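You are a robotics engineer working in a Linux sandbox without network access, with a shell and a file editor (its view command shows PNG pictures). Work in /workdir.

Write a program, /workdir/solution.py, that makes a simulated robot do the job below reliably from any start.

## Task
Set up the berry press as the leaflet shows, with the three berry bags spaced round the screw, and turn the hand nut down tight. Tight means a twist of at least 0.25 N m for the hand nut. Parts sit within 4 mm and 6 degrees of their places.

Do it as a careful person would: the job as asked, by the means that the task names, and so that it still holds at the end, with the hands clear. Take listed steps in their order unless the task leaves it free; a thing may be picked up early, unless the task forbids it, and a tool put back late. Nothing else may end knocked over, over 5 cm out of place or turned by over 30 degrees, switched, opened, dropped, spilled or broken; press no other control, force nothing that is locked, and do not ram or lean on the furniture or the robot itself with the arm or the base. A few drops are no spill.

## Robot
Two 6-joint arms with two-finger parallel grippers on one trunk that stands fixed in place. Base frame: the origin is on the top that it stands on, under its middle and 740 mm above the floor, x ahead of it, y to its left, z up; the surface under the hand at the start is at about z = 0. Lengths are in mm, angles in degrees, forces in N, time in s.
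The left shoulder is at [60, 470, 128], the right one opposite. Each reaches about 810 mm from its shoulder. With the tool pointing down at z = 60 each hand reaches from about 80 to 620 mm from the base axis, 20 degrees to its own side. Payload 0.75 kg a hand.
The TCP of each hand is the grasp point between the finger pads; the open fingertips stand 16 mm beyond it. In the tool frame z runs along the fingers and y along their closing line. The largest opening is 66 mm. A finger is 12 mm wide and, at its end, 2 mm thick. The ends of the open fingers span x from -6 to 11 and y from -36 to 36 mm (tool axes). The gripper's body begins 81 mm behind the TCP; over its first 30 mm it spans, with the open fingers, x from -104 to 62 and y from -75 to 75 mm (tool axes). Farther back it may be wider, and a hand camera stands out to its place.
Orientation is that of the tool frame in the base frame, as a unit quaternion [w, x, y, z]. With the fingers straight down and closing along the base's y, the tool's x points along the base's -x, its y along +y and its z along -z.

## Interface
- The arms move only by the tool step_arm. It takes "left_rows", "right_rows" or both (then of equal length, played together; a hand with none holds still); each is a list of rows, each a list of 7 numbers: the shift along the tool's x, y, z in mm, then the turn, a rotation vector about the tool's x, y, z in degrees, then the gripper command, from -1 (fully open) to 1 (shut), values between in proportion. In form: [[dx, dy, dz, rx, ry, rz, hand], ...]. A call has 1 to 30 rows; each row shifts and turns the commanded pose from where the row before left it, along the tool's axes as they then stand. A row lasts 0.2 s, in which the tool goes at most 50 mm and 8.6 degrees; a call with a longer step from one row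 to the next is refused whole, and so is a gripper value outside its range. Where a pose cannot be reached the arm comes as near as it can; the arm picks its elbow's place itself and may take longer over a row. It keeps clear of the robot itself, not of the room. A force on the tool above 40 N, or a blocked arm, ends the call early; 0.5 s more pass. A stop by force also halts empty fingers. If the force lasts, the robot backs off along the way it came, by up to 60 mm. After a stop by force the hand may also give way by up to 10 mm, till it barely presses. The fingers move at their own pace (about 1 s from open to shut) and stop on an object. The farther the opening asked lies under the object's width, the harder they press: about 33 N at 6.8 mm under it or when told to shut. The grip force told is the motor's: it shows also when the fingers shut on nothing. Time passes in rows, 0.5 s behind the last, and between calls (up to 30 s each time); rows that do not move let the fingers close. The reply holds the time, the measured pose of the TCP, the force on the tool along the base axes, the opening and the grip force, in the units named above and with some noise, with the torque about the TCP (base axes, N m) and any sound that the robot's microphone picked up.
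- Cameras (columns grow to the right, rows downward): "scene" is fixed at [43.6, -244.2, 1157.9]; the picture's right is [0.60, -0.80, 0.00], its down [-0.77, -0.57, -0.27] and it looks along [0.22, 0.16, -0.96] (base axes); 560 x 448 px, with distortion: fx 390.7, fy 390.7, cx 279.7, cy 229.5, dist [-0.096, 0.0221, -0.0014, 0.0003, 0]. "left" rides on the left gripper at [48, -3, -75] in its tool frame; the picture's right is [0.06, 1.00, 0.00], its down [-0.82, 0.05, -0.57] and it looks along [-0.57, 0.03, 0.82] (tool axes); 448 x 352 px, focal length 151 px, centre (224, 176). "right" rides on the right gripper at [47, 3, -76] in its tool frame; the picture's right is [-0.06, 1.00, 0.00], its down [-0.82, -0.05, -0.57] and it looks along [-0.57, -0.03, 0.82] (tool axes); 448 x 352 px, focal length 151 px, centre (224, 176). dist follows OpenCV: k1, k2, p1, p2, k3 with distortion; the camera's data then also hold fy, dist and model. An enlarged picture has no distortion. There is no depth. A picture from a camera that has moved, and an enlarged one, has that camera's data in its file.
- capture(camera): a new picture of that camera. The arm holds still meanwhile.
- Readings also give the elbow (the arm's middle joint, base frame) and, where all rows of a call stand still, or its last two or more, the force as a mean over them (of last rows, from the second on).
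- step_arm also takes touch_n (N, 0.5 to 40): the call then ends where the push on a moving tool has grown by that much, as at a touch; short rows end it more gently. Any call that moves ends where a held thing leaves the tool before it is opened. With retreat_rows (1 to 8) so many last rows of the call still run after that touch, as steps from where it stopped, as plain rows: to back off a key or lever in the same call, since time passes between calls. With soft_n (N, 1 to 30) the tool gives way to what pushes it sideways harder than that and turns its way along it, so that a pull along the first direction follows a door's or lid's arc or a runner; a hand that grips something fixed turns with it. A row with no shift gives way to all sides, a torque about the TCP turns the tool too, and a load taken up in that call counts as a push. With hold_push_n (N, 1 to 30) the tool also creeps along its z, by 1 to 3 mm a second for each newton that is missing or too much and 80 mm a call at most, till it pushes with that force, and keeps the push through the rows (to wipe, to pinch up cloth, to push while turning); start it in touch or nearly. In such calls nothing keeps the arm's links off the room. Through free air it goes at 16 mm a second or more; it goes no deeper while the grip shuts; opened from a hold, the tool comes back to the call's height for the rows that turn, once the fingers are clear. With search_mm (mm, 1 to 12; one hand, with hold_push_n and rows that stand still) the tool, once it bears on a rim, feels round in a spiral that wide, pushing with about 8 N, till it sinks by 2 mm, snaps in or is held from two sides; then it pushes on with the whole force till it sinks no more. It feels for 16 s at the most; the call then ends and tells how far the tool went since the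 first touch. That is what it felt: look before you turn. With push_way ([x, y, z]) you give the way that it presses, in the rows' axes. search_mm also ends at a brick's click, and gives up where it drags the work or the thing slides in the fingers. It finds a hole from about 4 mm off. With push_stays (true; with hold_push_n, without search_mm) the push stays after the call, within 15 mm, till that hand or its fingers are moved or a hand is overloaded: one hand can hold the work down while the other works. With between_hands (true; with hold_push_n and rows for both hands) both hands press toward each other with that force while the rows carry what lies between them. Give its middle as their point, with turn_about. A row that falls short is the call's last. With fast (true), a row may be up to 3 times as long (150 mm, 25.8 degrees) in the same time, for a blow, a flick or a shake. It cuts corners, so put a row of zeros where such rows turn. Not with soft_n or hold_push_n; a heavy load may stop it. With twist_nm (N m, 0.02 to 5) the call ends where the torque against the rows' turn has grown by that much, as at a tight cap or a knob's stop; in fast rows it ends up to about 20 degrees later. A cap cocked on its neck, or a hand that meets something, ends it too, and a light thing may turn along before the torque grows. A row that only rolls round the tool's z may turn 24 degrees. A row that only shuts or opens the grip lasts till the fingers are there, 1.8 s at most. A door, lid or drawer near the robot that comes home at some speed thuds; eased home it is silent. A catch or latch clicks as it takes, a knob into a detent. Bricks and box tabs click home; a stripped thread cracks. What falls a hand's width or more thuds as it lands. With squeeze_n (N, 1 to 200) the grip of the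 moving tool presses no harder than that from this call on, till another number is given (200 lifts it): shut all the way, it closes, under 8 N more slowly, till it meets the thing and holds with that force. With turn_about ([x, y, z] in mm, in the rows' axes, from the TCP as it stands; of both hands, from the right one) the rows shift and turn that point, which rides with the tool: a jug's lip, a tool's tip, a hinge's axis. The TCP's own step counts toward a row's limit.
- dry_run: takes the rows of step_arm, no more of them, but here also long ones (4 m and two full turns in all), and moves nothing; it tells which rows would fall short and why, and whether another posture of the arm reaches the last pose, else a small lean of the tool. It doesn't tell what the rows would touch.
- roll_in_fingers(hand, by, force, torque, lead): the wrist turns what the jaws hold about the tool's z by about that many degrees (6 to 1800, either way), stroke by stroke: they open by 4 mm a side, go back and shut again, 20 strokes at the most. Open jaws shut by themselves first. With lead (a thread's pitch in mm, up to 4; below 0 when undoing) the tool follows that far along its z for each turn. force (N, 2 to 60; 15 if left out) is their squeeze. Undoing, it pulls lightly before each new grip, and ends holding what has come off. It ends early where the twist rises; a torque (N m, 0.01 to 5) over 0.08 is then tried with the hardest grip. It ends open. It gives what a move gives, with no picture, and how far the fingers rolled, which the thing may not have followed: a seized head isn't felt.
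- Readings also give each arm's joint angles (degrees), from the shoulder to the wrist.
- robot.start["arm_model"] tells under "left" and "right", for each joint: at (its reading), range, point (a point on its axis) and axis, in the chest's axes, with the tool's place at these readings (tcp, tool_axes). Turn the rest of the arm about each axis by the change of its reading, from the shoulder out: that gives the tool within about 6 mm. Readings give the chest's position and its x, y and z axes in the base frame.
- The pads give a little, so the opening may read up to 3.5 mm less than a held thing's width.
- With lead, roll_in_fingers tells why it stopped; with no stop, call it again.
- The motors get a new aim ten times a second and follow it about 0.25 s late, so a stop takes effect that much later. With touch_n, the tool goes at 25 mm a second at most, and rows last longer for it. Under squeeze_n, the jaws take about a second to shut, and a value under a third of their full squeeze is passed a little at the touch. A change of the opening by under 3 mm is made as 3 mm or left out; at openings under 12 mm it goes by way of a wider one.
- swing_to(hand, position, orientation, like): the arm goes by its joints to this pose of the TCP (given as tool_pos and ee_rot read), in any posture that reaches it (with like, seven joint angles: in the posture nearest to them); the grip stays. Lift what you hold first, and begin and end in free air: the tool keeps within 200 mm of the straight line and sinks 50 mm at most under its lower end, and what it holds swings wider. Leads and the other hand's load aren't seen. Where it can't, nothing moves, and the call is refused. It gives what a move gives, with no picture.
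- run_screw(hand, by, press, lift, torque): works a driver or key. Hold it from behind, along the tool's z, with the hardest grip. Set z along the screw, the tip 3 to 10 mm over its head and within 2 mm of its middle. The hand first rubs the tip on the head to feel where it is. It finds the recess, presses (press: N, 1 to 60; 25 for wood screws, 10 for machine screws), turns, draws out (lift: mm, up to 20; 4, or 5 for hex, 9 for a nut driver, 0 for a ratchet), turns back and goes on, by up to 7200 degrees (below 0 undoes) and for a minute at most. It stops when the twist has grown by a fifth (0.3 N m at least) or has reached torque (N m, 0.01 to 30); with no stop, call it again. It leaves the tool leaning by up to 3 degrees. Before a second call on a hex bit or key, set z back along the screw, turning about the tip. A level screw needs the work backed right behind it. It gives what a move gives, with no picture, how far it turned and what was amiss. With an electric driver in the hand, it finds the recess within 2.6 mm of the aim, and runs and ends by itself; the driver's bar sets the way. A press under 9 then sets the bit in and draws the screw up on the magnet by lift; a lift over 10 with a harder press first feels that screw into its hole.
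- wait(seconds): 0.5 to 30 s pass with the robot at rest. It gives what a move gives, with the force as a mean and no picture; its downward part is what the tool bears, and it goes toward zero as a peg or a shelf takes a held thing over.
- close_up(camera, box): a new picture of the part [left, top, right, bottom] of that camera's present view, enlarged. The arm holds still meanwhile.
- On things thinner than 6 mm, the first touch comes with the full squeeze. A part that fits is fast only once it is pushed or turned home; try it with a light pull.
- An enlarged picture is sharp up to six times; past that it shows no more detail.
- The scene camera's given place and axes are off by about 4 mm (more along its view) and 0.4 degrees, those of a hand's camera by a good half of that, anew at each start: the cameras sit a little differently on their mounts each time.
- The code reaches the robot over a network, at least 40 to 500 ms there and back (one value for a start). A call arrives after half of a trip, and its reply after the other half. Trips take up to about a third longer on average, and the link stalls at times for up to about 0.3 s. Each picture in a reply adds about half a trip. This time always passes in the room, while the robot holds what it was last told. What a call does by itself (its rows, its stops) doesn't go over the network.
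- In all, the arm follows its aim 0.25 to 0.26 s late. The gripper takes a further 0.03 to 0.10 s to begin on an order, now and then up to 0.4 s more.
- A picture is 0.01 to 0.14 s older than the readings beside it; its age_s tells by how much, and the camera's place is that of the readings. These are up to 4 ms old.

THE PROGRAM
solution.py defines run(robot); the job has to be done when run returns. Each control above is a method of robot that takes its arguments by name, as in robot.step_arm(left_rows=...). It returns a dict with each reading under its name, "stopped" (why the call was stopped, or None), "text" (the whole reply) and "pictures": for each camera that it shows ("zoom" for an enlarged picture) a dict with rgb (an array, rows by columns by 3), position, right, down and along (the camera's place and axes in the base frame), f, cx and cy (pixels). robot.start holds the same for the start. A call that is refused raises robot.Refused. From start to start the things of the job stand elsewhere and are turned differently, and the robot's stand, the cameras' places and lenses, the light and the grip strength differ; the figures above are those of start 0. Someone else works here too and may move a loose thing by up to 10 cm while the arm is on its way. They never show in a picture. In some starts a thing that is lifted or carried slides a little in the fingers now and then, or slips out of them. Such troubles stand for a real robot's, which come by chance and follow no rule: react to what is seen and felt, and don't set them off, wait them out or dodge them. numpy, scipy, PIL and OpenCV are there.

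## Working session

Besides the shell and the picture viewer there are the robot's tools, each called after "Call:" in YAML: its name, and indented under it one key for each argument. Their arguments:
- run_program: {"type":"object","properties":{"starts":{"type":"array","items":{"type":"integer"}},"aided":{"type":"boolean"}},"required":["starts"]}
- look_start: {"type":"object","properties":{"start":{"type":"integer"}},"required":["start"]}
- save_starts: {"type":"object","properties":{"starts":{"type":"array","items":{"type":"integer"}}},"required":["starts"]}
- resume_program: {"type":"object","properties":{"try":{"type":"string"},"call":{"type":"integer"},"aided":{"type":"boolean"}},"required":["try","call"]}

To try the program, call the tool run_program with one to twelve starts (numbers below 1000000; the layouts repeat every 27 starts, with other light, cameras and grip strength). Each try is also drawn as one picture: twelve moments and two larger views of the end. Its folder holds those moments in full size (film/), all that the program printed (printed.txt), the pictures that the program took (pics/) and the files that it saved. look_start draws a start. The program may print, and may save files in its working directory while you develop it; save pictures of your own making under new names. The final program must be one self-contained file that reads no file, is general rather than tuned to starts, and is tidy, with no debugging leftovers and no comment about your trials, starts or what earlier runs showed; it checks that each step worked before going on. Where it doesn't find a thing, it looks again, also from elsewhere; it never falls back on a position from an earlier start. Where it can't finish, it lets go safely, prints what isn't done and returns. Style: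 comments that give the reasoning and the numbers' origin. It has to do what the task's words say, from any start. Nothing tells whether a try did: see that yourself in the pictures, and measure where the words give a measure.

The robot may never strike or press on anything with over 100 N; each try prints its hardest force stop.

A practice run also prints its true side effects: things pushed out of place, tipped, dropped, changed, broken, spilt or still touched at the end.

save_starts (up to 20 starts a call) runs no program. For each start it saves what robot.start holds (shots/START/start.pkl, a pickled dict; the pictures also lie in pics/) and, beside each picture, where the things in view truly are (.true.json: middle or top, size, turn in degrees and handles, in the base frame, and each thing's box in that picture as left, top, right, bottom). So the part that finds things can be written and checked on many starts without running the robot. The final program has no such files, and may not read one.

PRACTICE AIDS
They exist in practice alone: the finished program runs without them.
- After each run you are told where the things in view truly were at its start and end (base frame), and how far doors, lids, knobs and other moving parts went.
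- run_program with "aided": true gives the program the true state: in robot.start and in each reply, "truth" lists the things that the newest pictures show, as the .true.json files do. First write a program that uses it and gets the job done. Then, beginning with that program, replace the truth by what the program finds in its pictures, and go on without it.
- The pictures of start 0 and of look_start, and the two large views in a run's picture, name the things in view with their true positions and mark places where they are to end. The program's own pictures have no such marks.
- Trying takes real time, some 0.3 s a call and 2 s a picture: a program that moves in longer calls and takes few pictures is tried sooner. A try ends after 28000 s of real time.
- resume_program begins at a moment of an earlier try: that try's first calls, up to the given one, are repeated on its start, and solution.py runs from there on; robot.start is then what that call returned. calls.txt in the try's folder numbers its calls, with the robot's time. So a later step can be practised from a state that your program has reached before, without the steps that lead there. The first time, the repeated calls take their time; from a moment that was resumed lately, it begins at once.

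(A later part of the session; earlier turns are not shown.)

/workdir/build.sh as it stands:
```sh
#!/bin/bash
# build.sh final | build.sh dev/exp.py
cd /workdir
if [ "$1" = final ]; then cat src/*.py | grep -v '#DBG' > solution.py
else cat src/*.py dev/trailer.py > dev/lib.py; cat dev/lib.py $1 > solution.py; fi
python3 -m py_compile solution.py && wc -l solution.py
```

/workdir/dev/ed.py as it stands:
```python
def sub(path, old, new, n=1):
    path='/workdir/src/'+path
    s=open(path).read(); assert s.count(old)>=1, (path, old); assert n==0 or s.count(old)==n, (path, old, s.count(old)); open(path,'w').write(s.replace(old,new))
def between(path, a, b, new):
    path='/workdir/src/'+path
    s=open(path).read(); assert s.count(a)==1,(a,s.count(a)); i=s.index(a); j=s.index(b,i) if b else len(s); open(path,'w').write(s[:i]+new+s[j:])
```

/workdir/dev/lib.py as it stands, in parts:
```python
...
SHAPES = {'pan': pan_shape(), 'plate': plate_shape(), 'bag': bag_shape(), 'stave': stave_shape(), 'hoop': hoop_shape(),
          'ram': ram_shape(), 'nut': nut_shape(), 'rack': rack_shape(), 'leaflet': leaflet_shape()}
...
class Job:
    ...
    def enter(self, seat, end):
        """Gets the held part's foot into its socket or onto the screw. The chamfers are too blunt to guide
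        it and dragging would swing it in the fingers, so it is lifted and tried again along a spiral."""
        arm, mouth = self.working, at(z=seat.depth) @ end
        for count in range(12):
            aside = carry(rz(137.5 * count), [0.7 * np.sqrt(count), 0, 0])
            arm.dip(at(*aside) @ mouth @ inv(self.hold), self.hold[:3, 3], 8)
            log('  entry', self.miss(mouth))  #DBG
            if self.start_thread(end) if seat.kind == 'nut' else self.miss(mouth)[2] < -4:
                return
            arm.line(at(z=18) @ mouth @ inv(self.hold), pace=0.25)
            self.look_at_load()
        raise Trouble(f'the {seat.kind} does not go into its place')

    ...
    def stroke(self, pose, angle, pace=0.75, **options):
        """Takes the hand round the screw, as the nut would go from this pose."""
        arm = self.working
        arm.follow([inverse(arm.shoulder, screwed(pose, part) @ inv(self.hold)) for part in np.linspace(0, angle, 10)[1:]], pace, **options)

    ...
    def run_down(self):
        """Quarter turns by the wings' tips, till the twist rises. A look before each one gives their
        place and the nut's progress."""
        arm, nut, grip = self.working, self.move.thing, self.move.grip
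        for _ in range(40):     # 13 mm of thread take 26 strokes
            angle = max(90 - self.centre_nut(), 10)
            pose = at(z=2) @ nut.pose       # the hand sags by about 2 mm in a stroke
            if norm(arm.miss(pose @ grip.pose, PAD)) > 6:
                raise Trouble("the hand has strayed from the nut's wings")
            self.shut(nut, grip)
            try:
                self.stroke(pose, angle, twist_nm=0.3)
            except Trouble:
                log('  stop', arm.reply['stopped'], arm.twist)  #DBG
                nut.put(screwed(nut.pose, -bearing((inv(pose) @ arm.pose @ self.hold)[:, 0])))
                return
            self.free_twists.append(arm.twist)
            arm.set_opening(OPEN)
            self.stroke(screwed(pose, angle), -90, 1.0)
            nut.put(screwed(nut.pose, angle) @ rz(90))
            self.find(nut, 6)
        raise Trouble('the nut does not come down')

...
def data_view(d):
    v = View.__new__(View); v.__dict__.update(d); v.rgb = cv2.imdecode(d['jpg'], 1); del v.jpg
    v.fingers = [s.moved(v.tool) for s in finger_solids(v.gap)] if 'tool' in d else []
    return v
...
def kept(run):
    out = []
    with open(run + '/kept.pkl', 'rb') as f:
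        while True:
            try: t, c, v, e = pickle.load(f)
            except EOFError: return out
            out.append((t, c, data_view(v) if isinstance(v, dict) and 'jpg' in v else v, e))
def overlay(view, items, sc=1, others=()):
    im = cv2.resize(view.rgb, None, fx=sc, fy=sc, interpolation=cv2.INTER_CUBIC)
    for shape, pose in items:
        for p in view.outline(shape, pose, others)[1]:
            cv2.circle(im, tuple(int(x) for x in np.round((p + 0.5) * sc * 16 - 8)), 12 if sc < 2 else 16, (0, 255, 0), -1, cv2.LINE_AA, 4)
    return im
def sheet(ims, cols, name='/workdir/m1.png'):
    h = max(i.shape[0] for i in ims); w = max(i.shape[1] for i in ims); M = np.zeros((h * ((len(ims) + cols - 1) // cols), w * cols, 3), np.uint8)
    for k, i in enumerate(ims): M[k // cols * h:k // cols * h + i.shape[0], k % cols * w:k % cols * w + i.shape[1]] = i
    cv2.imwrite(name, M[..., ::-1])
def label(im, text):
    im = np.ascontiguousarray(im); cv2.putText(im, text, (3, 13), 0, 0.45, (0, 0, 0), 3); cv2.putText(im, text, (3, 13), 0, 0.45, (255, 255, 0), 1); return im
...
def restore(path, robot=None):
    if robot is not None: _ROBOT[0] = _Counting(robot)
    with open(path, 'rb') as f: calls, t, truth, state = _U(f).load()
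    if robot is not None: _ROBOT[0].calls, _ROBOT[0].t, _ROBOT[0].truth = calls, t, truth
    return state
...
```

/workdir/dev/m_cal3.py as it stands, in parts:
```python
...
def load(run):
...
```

```bash
cd /workdir/dev; cat > t_k2.py <<'EOF'
from lib import *
run=sys.argv[1]; calls=set(map(int,sys.argv[2:])); ims=[]
with open('../runs/%s/kept.pkl'%run,'rb') as f:
    while True:
        try: t,c,v,e=pickle.load(f)
        except EOFError: break
        if c in calls and t!='survey': ims.append(label(overlay(data_view(v),[(SHAPES[e[0]],e[1])]),'%s %d'%(t,c)))
        if c>max(calls): break
sheet(ims[:6],3)
EOF
grep -E "in press|pan 0" ../runs/048_start6/log.txt | cut -c1-100 | head -20; python3 t_k2.py 048_start6 763 765 777 1077 1344 753
```

```text
[175 255 286]   pan 0.81 52 [-0.21 -0.13  0.35]
[195 291 327]   pan 0.86 108 [ 0.24 -0.15  0.22]
[214 323 361]   pan 0.77 136 [-0.69 -0.06 -0.78]
[235 360 396]   pan 0.83 131 [ 0.08  0.25 -0.82]
[254 391 423]   pan 0.76 73 [-0.3  -0.22 -0.1 ]
[276 427 456]   pan 0.78 60 [-0.55  0.45 -1.13]
[300 474 498]   in press 0.52 [-3.25 -1.41 11.45  1.81 -4.14  5.61] T[ 44  72 -33] tilt 93/5
[300 474 500]   in press 0.52 [-18.57  -5.36   1.32  -0.35   0.02  -2.74] T[103 -12  -2]
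[300 474 501]   in press 0.40 [ 0.66 -5.39  8.39  2.16 -8.68  0.41] T[86 17 -9] tilt 0/9
[300 474 502]   in press 0.52 [-26.23   7.35   7.92  -3.74  -1.09  -0.86] T[38 -3 -9] tilt 0/4
[300 474 504]   in press 0.48 [-15.35 -10.48   9.43   3.88   2.32   1.28] T[  7 -23 -10] tilt 0/5
[300 474 505]   in press 0.46 [-14.95  15.79  -0.54   1.39   1.28  -5.92] T[-50  32 -21] tilt 93/2
[300 474 507]   in press 0.46 [-13.16   9.99   7.71   7.11  -5.18  -0.38] T[-28  27 -29] tilt 93/9
[300 474 508]   in press 0.50 [-11.56  -0.21   8.52   1.26  -5.92  -3.88] T[ -1  27 -30] tilt 93/6
[300 474 510]   in press 0.48 [-18.7   -5.17   8.76   5.22   4.38  -3.58] T[ 21  36 -30] tilt 93/7
[594 962 1110]   pan 0.82 62 [-1.6   0.35 -1.71]
[615 1000 1149]   pan 0.76 53 [ 0.27  0.15 -0.49]
[635 1033 1187]   pan 0.83 66 [-1.24  0.32 -0.45]
[657 1069 1228]   pan 0.72 53 [-0.61 -0.21 -1.07]
[678 1102 1263]   pan 0.69 59 [-1.16  0.8  -1.75]
```

View /workdir/m1.png

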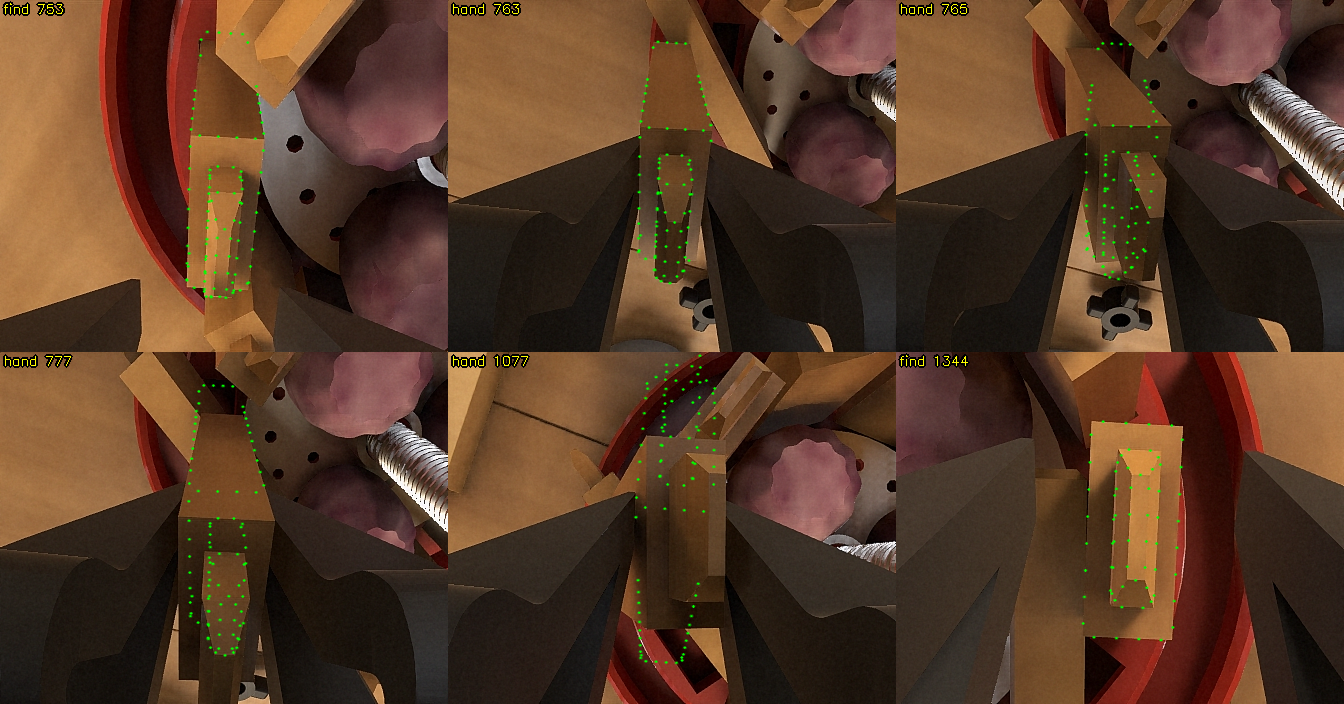

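```bash
cd /workdir; grep -B8 -A3 "40 N" runs/048_start5/log.txt | sed -E 's/ +/ /g' | cut -c1-170; awk '/CHECKPOINT 17/{f=1} f' runs/048_start5/log.txt | grep -vE "found|gap 5" | sed -E 's/ +/ /g' | cut -c1-150; for s in 13 9 14; do awk '/CHECKPOINT 17/{f=1} f' runs/048_start$s/log.txt | grep -E "stop|wrench|above" | sed -E 's/ +/ /g; s/\(.*one//' | cut -c1-70 | tr '\n' ' '; echo; done; python3 -c "import cv2; print(cv2.__version__, hasattr(cv2,'createLineSegmentDetector'))"
```

```text
[517 973 937] in hand 0.93 [-0.52 -0.02 -0.31 -0.16 -0.16 -0.09] 
[519 975 940] in hand 0.93 [-0.03 -0.01 0.06 0.02 0.02 0.06] 
[520 975 941] pan 0.00 0 [ 0. -0. 0.]
[522 980 946] miss [-0.67 0.77 8.15]
[523 983 948] miss [-0.73 -0.89 10.18]
[524 986 951] miss [-0.82 0.94 11.77]
[525 988 953] miss [-1.28 0.23 10.36]
[526 991 956] miss [-0.28 -0.02 10.16]
[527 992 959] MISHAP the left arm was stopped: stopped in row 5 (left hand): the force on the tool passed its limit at 40 N (the readings are from after the stop); the co
[632 1125 1103] survey 3 of 3 []
[632 1125 1103] things leaflet [645. 159. 129.] rack [368. 270. 13.] nut [165. 265. 13.]
[632 1125 1103] MOVE nut [165. 265. 13.] left ([0, 0, 17], 0, 21) 0 11.5 False
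[658 1191 1186] CHECKPOINT 17 658
[663 1201 1194] miss [ 0.17 -0.92 -1.22]
[705 1312 1387] stop stopped in row 6 (left hand): the torque grew by the amount asked; the commanded pose is now the measured one -0.13
[712 1321 1396] miss [0.22 0.72 1.11]
[712 1321 1396] nut above ram 7.8
[712 1321 1396] MISHAP a stroke was stopped with the nut still above the ram
[721 1340 1410] miss [-0.92 0.43 -1.97]
[738 1384 1485] stop stopped in row 6 (left hand): the torque grew by the amount asked; the commanded pose is now the measured one -0.15
[745 1393 1494] miss [ 0.75 -0.97 -0.33]
[745 1393 1494] nut above ram 6.0
[745 1393 1494] MISHAP a stroke was stopped with the nut still above the ram
[754 1412 1509] miss [-0.65 -0.12 -2.1 ]
[781 1485 1663] stop stopped in row 3 (left hand): the torque grew by the amount asked; the commanded pose is now the measured one -0.15
[788 1494 1671] miss [-0.21 0.69 0.78]
[788 1494 1671] nut above ram 4.3
[788 1494 1671] MISHAP a stroke was stopped with the nut still above the ram
[797 1513 1685] miss [-1.13 -1.66 -1.61]
[798 1515 1686] miss [0.54 0.73 1.55]
[820 1574 1809] stop stopped in row 5 (left hand): the torque grew by the amount asked; the commanded pose is now the measured one -0.15
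[827 1583 1819] miss [ 0.95 -1.33 1.9 ]
[827 1583 1819] nut above ram 2.2
[829 1586 1829] wrench 0.02 57.4
[830 1588 1834] wrench 0.05 57.4
[831 1589 1840] wrench 0.04 57.4
[832 1591 1845] wrench 0.04 57.4
[833 1592 1850] wrench 0.03 57.4
[834 1594 1856] wrench 0.01 57.4
[835 1596 1861] wrench 0.02 57.4
[836 1597 1866] wrench -0.01 57.4
[837 1598 1871] wrench 0.00 57.4
[838 1600 1876] wrench 0.00 57.4
[839 1602 1881] wrench 0.00 57.4
[840 1603 1886] wrench -0.04 57.4
[840 1603 1886] MISHAP a stroke was stopped, but the nut is not tight yet
[849 1623 1905] miss [-0.1 0.19 -2.22]
[866 1666 2001] stop stopped in row 4 (left hand): the torque grew by the amount asked; the commanded pose is now the measured one -0.36
[873 1676 2010] miss [-0.18 -0.35 -1.8 ]
[873 1676 2010] nut above ram 0.2
[875 1679 2019] wrench 0.35 57.4
[876 1681 2024] wrench 0.39 57.4
[877 1683 2029] wrench 0.49 57.4
[882 1692 2038] END True
[646 1218 1447] stop stopped in row 5  -0.36 [653 1227 1454] nut above ram 1.5 [655 1230 1461] wrench 0.40 57.6 [656 1231 1465] wrench 0.53 57.6 
[679 1157 1550] stop stopped in row 6  -0.37 [686 1165 1560] nut above ram 0.3 [688 1168 1567] wrench 0.40 57.4 [689 1169 1571] wrench 0.52 57.4 
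[696 1193 1484] stop stopped in row 5  -0.33 [703 1201 1492] nut above ram 0.9 [705 1204 1500] wrench 0.45 57.5 
4.12.0 True
```

```bash
cd /workdir; python3 - <<'EOF'
import sys; sys.path.insert(0,'/workdir/dev')
from ed import *
sub('i_job.py',"self.stroke(pose, angle, twist_nm=0.3)","self.stroke(pose, angle, twist_nm=0.38)     # friction alone swings the reading by 0.3")
sub('i_job.py',"self.hold[:3, 3], 8)","self.hold[:3, 3], min(8, seat.depth + 1.5))")
EOF
./build.sh dev/x_none.py; cd dev; cat > mkv.py <<'EOF'
# mkv.py RUN CALL CK : saves the views of one survey with the known things
from lib import *
run,call,ck=sys.argv[1],int(sys.argv[2]),sys.argv[3]
V=[];P=[]
with open('../runs/%s/kept.pkl'%run,'rb') as f:
    while True:
        try: t,c,v,e=pickle.load(f)
        except EOFError: break
        if t=='survey' and c==call: V.append(v)
        if c>call: break
job=restore('../runs/%s/ck_%s.pkl'%(run,ck))
pickle.dump((V,[(t.kind,t.pose,t in job.loose) for t in job.things]),open('sv_%s_%d.pkl'%(run,call),'wb')); print(len(V))
EOF
grep -E "things|CHECKPOINT" ../runs/048_start6/log.txt | cut -c1-40 | tr '\n' ' '; grep -A8 "^\[554" ../runs/048_start6/log.txt | cut -c1-400 | tail -6
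```

```text
1914 solution.py
[163 222 260] things leaflet [627.  34.  [163 222 260] CHECKPOINT 00 163 [183 270 305] CHECKPOINT 01 183 [202 302 339] CHECKPOINT 02 202 [224 340 378] CHECKPOINT 03 224 [241 368 403] CHECKPOINT 04 241 [263 406 437] CHECKPOINT 05 263 [283 436 467] CHECKPOINT 06 283 [582 915 1072] things leaflet [627.  35. [603 976 1125] CHECKPOINT 06 603 [623 1012 1166] CHECKPOINT 06 623 [645 1049 1208] CHECKPOINT 07 645 [666 1083 1245] CHECKPOINT 08 666 [686 1114 1277] CHECKPOINT 09 686 [707 1146 1310] CHECKPOINT 10 707 [731 1186 1352] CHECKPOINT 11 731 [753 1218 1388] CHECKPOINT 12 753 [1065 1695 2047] things leaflet [627.  3 [1322 2091 2573] things leaflet [631.  3 [1344 2158 2642] CHECKPOINT 13 1344 [1594 2468 3100] things leaflet [628.  3 [1842 2815 3565] things leaflet [625.  3 [2075 3145 3968] things leaflet [625.  3 [2319 3488 4468] things leaflet [629.  3 [2579 3882 5004] things leaflet [630.  3 [582 915 1072] things leaflet [627.  35. 128.] rack [364. 268.  10.] ram [ 429. -179.   27.] hoop [ 251. -387.    6.] nut [125. -21.  12.] stave [161. 348.  55.] stave [214. 148.  55.] stave [483. 231.  55.] stave [477. 156.  56.] stave [485. 272.  55.] stave [263. 391.  57.] stave [331. 465.  56.] stave [435. 417.  55.]
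[582 915 1073] MOVE stave [331. 465.  56.] left ([0, 0, 79], 90, 10) 1 3.9 True
[584 947 1094]   found 0.92 [-0.51 -0.14  0.97  0.15 -0.03  1.95] T[ 5  0 -3]
[586 949 1096]     miss [ 1.25 -2.2   2.18]
[587 951 1097]     miss [ 1.69 -0.68 -0.25]
[588 952 1098]   gap 12.9 33.4 [ 1.62 -0.86 -1.32]
```

```bash
cd /workdir; wc -l src/*.py solution.py; ls dev | head -100
```

```text
    80 src/a_base.py
   231 src/b_shapes.py
   240 src/c_vision.py
   229 src/d_arm.py
   120 src/e_world.py
   163 src/f_calib.py
   179 src/g_survey.py
   180 src/h_plan.py
   422 src/i_job.py
  1914 solution.py
  3758 total
__pycache__
bags.pkl
base.py
cal1.pkl
cal16.pkl
cal6.pkl
ed.py
geo.py
geo2.py
geo3.py
lg.py
lib.py
looks.pkl
m_cal.py
m_cal2.py
m_cal3.py
m_cal4.py
m_cal5.py
m_cal6.py
m_cal7.py
m_cal8.py
m_cal9.py
m_creep.py
m_grip.py
m_hyst.py
m_hyst2.py
m_lag.py
m_lag2.py
m_pan.py
mis.py
mk.sh
mkset.py
mkv.py
pan_fit.pkl
pan_fit2.pkl
plot.py
show.py
showlog.py
src_040
src_048
stat.py
t1.py
t2.py
t3.py
t4.py
t5.py
t6.py
t7.py
t_b.py
t_b2.py
t_b3.py
t_b4.py
t_b5.py
t_b6.py
t_b7.py
t_bag.py
t_bag2.py
t_bagset.py
t_cal.py
t_dry.py
t_dry2.py
t_h2.py
t_h3.py
t_h4.py
t_hand.py
t_hoop.py
t_hoop2.py
t_hoop3.py
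t_k.py
t_k2.py
t_l2.py
t_n.py
t_pan.py
t_plan.py
t_route.py
t_s3.py
t_s4.py
t_sur.py
t_sur2.py
t_true.py
trailer.py
vis0.py
x_cal.py
x_dry.py
x_ins.py
x_leaf.py
x_none.py
x_nut.py
x_servo.py
x_shapes.py
x_survey.py
x_tmp.py
```

```bash
cd /workdir; cat src/a_base.py src/b_shapes.py
```

```text
"""Sets up the berry press: drain plate, three bags, ten staves, hoop, ram and hand nut.

Lengths are in mm and angles in degrees; a pose is a 4 x 4 matrix in the base frame.
"""
import copy
import itertools
from contextlib import suppress

import cv2
import numpy as np
from numpy.linalg import inv, norm
from scipy.optimize import least_squares
from scipy.spatial import ConvexHull
from scipy.spatial.transform import Rotation

DEG = np.pi / 180


class Trouble(Exception):
    """A step did not work out; its text says what was seen or felt."""


# ---------------------------------------------------------------- poses

def at(x=0.0, y=0.0, z=0.0):
    pose = np.eye(4)
    pose[:3, 3] = x, y, z
    return pose


def _turn(i, j, angle):
    pose = np.eye(4)
    pose[i, i] = pose[j, j] = np.cos(angle * DEG)
    pose[j, i] = np.sin(angle * DEG)
    pose[i, j] = -pose[j, i]
    return pose


def rx(angle):
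    return _turn(1, 2, angle)


def ry(angle):
    return _turn(2, 0, angle)


def rz(angle):
    return _turn(0, 1, angle)


def from_step(step):
    """The pose that a shift and a rotation vector (six numbers) lead to."""
    pose = at(*step[:3])
    pose[:3, :3] = cv2.Rodrigues(np.asarray(step[3:], float) * DEG)[0]
    return pose


def to_step(pose):
    return np.r_[pose[:3, 3], Rotation.from_matrix(pose[:3, :3]).as_rotvec() / DEG]


def carry(pose, points):
    return np.asarray(points, float) @ pose[:3, :3].T + pose[:3, 3]


def unit(vectors):
    return vectors / (norm(vectors, axis=-1, keepdims=True) + 1e-12)


def bearing(vector):
    return np.arctan2(vector[1], vector[0]) / DEG


def lean(pose):
    """The angle between a pose's z axis and the vertical."""
    return np.arccos(np.clip(pose[2, 2], -1, 1)) / DEG


def wrap(angle, period=360):
    return (angle + period / 2) % period - period / 2


# ---------------------------------------------------------------- shapes

class Solid:
    """A convex body, given by its corners. It blocks sight lines and paths."""

    def __init__(self, corners, planes=None):
        self.corners = np.asarray(corners, float)
        if planes is None:
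            planes = ConvexHull(self.corners).equations
            planes = planes[np.unique(planes.round(4) + 0.0, axis=0, return_index=True)[1]]
        self.planes = planes
        self.middle = (self.corners.min(0) + self.corners.max(0)) / 2
        self.radius = norm(self.corners - self.middle, axis=1).max()

    def moved(self, pose):
        return Solid(carry(pose, self.corners), self.planes @ inv(pose))

    def distance(self, points):
        """Exact over a face, a little short near an edge, negative inside."""
        return (points @ self.planes[:, :3].T + self.planes[:, 3]).max(-1)

    def hides(self, points, eye, swell):
        """Which sight lines pass through the body when it is swollen by so many mm."""
        start = points @ self.planes[:, :3].T + self.planes[:, 3] - swell
        slope = (eye - points) @ self.planes[:, :3].T
        cut = -start / np.where(abs(slope) < 1e-9, 1e-9, slope)
        enter = np.where(slope <= -1e-9, cut, 0).max(1).clip(min=0)
        return enter < np.where(slope > -1e-9, cut, 1).min(1).clip(max=1)


def box(xs, ys, zs):
    return np.array(list(itertools.product(xs, ys, zs)), float)


def ring(radius, z, count):
    angles = np.arange(count) * 2 * np.pi / count
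    return np.c_[radius * np.cos(angles), radius * np.sin(angles), np.full(count, float(z))]


class Shape:
    """A part as convex solids, with points along the edges that a camera can see."""

    def __init__(self, step=5.0):
        self.step = step
        self.solids = []
        self.edges = np.zeros((0, 6))       # point and direction
        self.flanks = np.zeros((0, 4))      # radius, z and normal of turned surfaces
        self.tints = np.zeros((0, 5))       # point, colour and how much that colour counts there

    @property
    def middle(self):
        corners = np.vstack([solid.corners for solid in self.solids])
        return (corners.min(0) + corners.max(0)) / 2

    @property
    def radius(self):
        return norm(np.vstack([solid.corners for solid in self.solids]) - self.middle, axis=1).max()

    def tint(self, points, colour, weight):
        self.tints = np.vstack([self.tints, [[*point, colour, weight / len(points)] for point in points]])
        return self

    def line(self, a, b):
        a, b = np.asarray(a, float), np.asarray(b, float)
        count = int(np.clip(round(norm(b - a) / self.step), 1, 14))
        points = a + (b - a) * ((np.arange(count) + 0.5) / count)[:, None]
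        self.edges = np.vstack([self.edges, np.c_[points, np.tile(unit(b - a), (count, 1))]])
        return self

    def loop(self, corners):
        for a, b in zip(corners, np.roll(corners, -1, axis=0)):
            self.line(a, b)
        return self

    def circle(self, radius, z, most=48):
        points = ring(radius, z, int(np.clip(2 * np.pi * radius / self.step, 16, most)))
        self.edges = np.vstack([self.edges, np.c_[points, np.cross([0, 0, 1 / radius], points)]])
        return self

    def block(self, corners, edges=True):
        solid = Solid(corners)
        self.solids.append(solid)
        on_face = abs(solid.corners @ solid.planes[:, :3].T + solid.planes[:, 3]) < 1e-3
        for i, j in itertools.combinations(range(len(corners) if edges else 0), 2):
            if (on_face[i] & on_face[j]).sum() >= 2:
                self.line(solid.corners[i], solid.corners[j])
        return self

    def turned(self, profile, outline=True):
        """A convex body of revolution about z, from (radius, z) pairs going up."""
        self.block(np.vstack([ring(r * 1.005, z, 20) for r, z in profile]), edges=False)
        for a, b in zip(np.array(profile[:-1], float), np.array(profile[1:], float)):
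            count = int(norm(b - a) / self.step) if outline else 0
            normal = unit(np.array([b[1] - a[1], a[0] - b[0]]))
            for k in range(count):
                self.flanks = np.vstack([self.flanks, np.r_[a + (b - a) * (k + 0.5) / count, normal]])
        return self

    def outline(self, eye):
        """The edges, and the points where sight lines from eye graze turned surfaces."""
        r, z, out, up = self.flanks.T
        cosine = (r - up * (eye[2] - z) / out) / (norm(eye[:2]) + 1e-9)
        parts = [self.edges]
        for side in (-1, 1):
            angle = bearing(eye) * DEG + side * np.arccos(cosine.clip(-1, 1))
            points = np.c_[r * np.cos(angle), r * np.sin(angle), z]
            normals = np.c_[out * np.cos(angle), out * np.sin(angle), up]
            parts.append(np.c_[points, unit(np.cross(normals, points - eye))][abs(cosine) < 1])
        return np.vstack(parts)


# The parts' sizes were measured in enlarged pictures from calibrated hand cameras.
# Each part's origin is in the middle of its foot; the pan's x points along its spout.
PAN_TOP, SOCKET_FLOOR, SOCKET_RADIUS, SCREW_TOP = 46.1, 30.0, 67.13, 170.0
PLATE_TOP, BAG_TOP, STAVE_SHOULDER, STAVE_TOP, HOOP_TOP, RAM_TOP = 2.5, 50.0, 90.0, 108.0, 16.0, 56.0
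PINK, GREY = 3, 4       # the colours' layers in a survey


def pan_shape():
    shape = Shape(6).turned([(104, 0), (104, 42)], outline=False).turned([(82, 30), (82, PAN_TOP)], outline=False)
    shape.turned([(7.6, PAN_TOP), (7.6, SCREW_TOP)]).block(box((100, 124), (-11, 11), (20, 42)), edges=False)
    shape.circle(104, 42).circle(98.9, 42).circle(82.05, PAN_TOP).circle(6.1, SCREW_TOP)
    for k in range(10):
        shape.loop(carry(rz(36 * k), box((59.9, 74.36), (-16.75, 16.75), (PAN_TOP,))[[0, 1, 3, 2]]))
    return shape


def plate_shape():
    shape = Shape(4).turned([(57, 0), (57, PLATE_TOP)]).turned([(12.5, PLATE_TOP), (12.5, 19.5)])
    shape.circle(57, PLATE_TOP).circle(12.5, PLATE_TOP).circle(12.5, 19.5).circle(8.65, 19.5)
    return shape.tint(ring(40, PLATE_TOP, 12), GREY, 0.3).tint(ring(68, 0, 12), GREY, -0.3)


def bag_shape():
    shape = Shape(3).turned([(17, 0), (20.3, 4.5), (21.6, 12), (21.6, 30), (20.7, 38), (18.7, 44), (12.6, BAG_TOP)])
    for radius, z in ((19, 8), (20.5, 23), (20.5, 33), (16, 45)):
        shape.tint(ring(radius, z, 12), PINK, 0.5)
    return shape.circle(17, 0).circle(12.6, BAG_TOP - 0.3)


def stave_shape():
    """x runs through the thickness. The foot has a chamfer of 2 mm, the tenon a taper."""
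    shape = Shape(4).block(box((-7, 7), (-16.5, 16.5), (2, STAVE_SHOULDER)))
    return shape.block(np.vstack([box((-3, 3), (-11, 11), (STAVE_SHOULDER, 102)), box((-1.2, 1.2), (-7, 7), (STAVE_TOP,))]))


def hoop_shape():
    """x runs through the lugs. Only the top face is seen well, as the sides mirror the table."""
    shape = Shape(3).circle(76.4, HOOP_TOP, 150).circle(72.7, HOOP_TOP, 150)
    wall = np.vstack([carry(rz(side * 9), box((72.5, 76.7), (0,), (0, HOOP_TOP))) for side in (-1, 1)])
    for k in range(20):
        shape.block(carry(rz(18 * k), wall), edges=False)
    for turn in (rz(0), rz(180)):
        lug = carry(turn, box((76, 98.2), (-4, 4), (0, HOOP_TOP)))
        shape.block(lug, edges=False).line(lug[1], lug[5]).line(lug[5], lug[7]).line(lug[7], lug[3])
    return shape


def ram_shape():
    shape = Shape(4).turned([(56.2, 0), (56.2, 16)]).turned([(19, 16), (19, RAM_TOP)])
    return shape.circle(56.2, 0).circle(56.2, 16).circle(19, 16).circle(19, RAM_TOP).circle(8.9, RAM_TOP)


def nut_shape():
    shape = Shape(3).turned([(16, 0), (16, 23.8)]).circle(16, 0).circle(16, 23.8).circle(8.2, 23.8)
    for k in range(4):
        shape.block(carry(rz(90 * k), box((15, 28.4), (-5.4, 5.4), (9.3, 22.5))))
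    return shape


def rack_shape():
    shape = Shape(8).block(box((-54, 54), (-100, 100), (0, 23.8)))
    for x, y in itertools.product((-26, 26), range(-76, 77, 38)):
        shape.loop(box((x - 17.4, x + 17.4), (y - 7.9, y + 7.9), (23.8,))[[0, 1, 3, 2]])
    return shape


def leaflet_shape():
    """An A3 sheet that leans back by 30 degrees on a stand; the origin is under its front edge."""
    shape = Shape(8).block(np.vstack([box((0, 190), (-210, 210), (0,)), box((148,), (-210, 210), (257,))]), edges=False)
    shape.line((0, -210, 0), (0, 210, 0)).line((0, -210, 0), (74, -210, 128)).line((0, 210, 0), (74, 210, 128))
    across = np.linspace(-200, 200, 12)
    return shape.tint(box((9,), across, (15,)), GREY, 1).tint(box((-12,), across, (0,)), GREY, -1) \
                .tint(box((9, 19), (-200, 200), (15,)), GREY, 0.5).tint(box((9, 19), (-222, 222), (15,)), GREY, -0.5)


SHAPES = {'pan': pan_shape(), 'plate': plate_shape(), 'bag': bag_shape(), 'stave': stave_shape(), 'hoop': hoop_shape(),
          'ram': ram_shape(), 'nut': nut_shape(), 'rack': rack_shape(), 'leaflet': leaflet_shape()}


class Thing:
    """A part or an obstacle at a known place."""

    def __init__(self, kind, pose):
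        self.kind, self.shape = kind, SHAPES[kind]
        self.seat, self.passing = None, False
        self.put(pose)

    def put(self, pose):
        self.pose, self.middle = pose, carry(pose, self.shape.middle)
        self.solids = [solid.moved(pose) for solid in self.shape.solids]


# The gripper in the tool frame, measured in pictures from the other hand. A row of FINGER
# is a cross-section: z, lowest and highest x, inner and outer face beyond half the opening.
FINGER = np.array([[16, -3.5, 9.5, 0, 2.5], [0, -9.5, 12.5, 1.5, 9], [-20, -16, 16, 4, 17],
                   [-45, -25, 26, 7, 26], [-81, -29, 30, 9, 29]])
GRIPPER_BODY = np.array(
    [[0, y, -98, 25] for y in range(-60, 61, 20)]                           # the fingers' rail
    + [[-24, 0, -98, 20], [51, 0, -86, 16], [36, 0, -108, 20]]              # its middle, the camera
    + [[-88, 0, -122, 38], [-106, 0, -112, 20], [-52, 0, -122, 28]]         # the bracket
    + [[0, 0, z, 40] for z in (-135, -170, -200)], float)                   # motor and wrist


def finger_points(gap, side, levels, across):
    low, high, inner, outer = (np.interp(-levels, -FINGER[:, 0], FINGER[:, k]) for k in range(1, 5))
    return np.vstack([np.c_[low + (high - low) * share, side * (gap / 2 + face), levels]
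                      for share in np.linspace(0, 1, across) for face in (inner, outer)])


def finger_solids(gap):
    return [Solid(finger_points(gap, side, FINGER[:, 0], 2)) for side in (-1, 1)]


def gripper_balls(gap):
    """The gripper as balls (x, y, z, radius); the slim fingers as points on their faces."""
    levels = np.array([16, 11, 5, -2, -10, -19, -29, -40, -52, -66, -80.0])
    points = np.vstack([finger_points(gap, side, levels, 4) for side in (-1, 1)])
    return np.vstack([np.c_[points, np.zeros(len(points))], GRIPPER_BODY])
```

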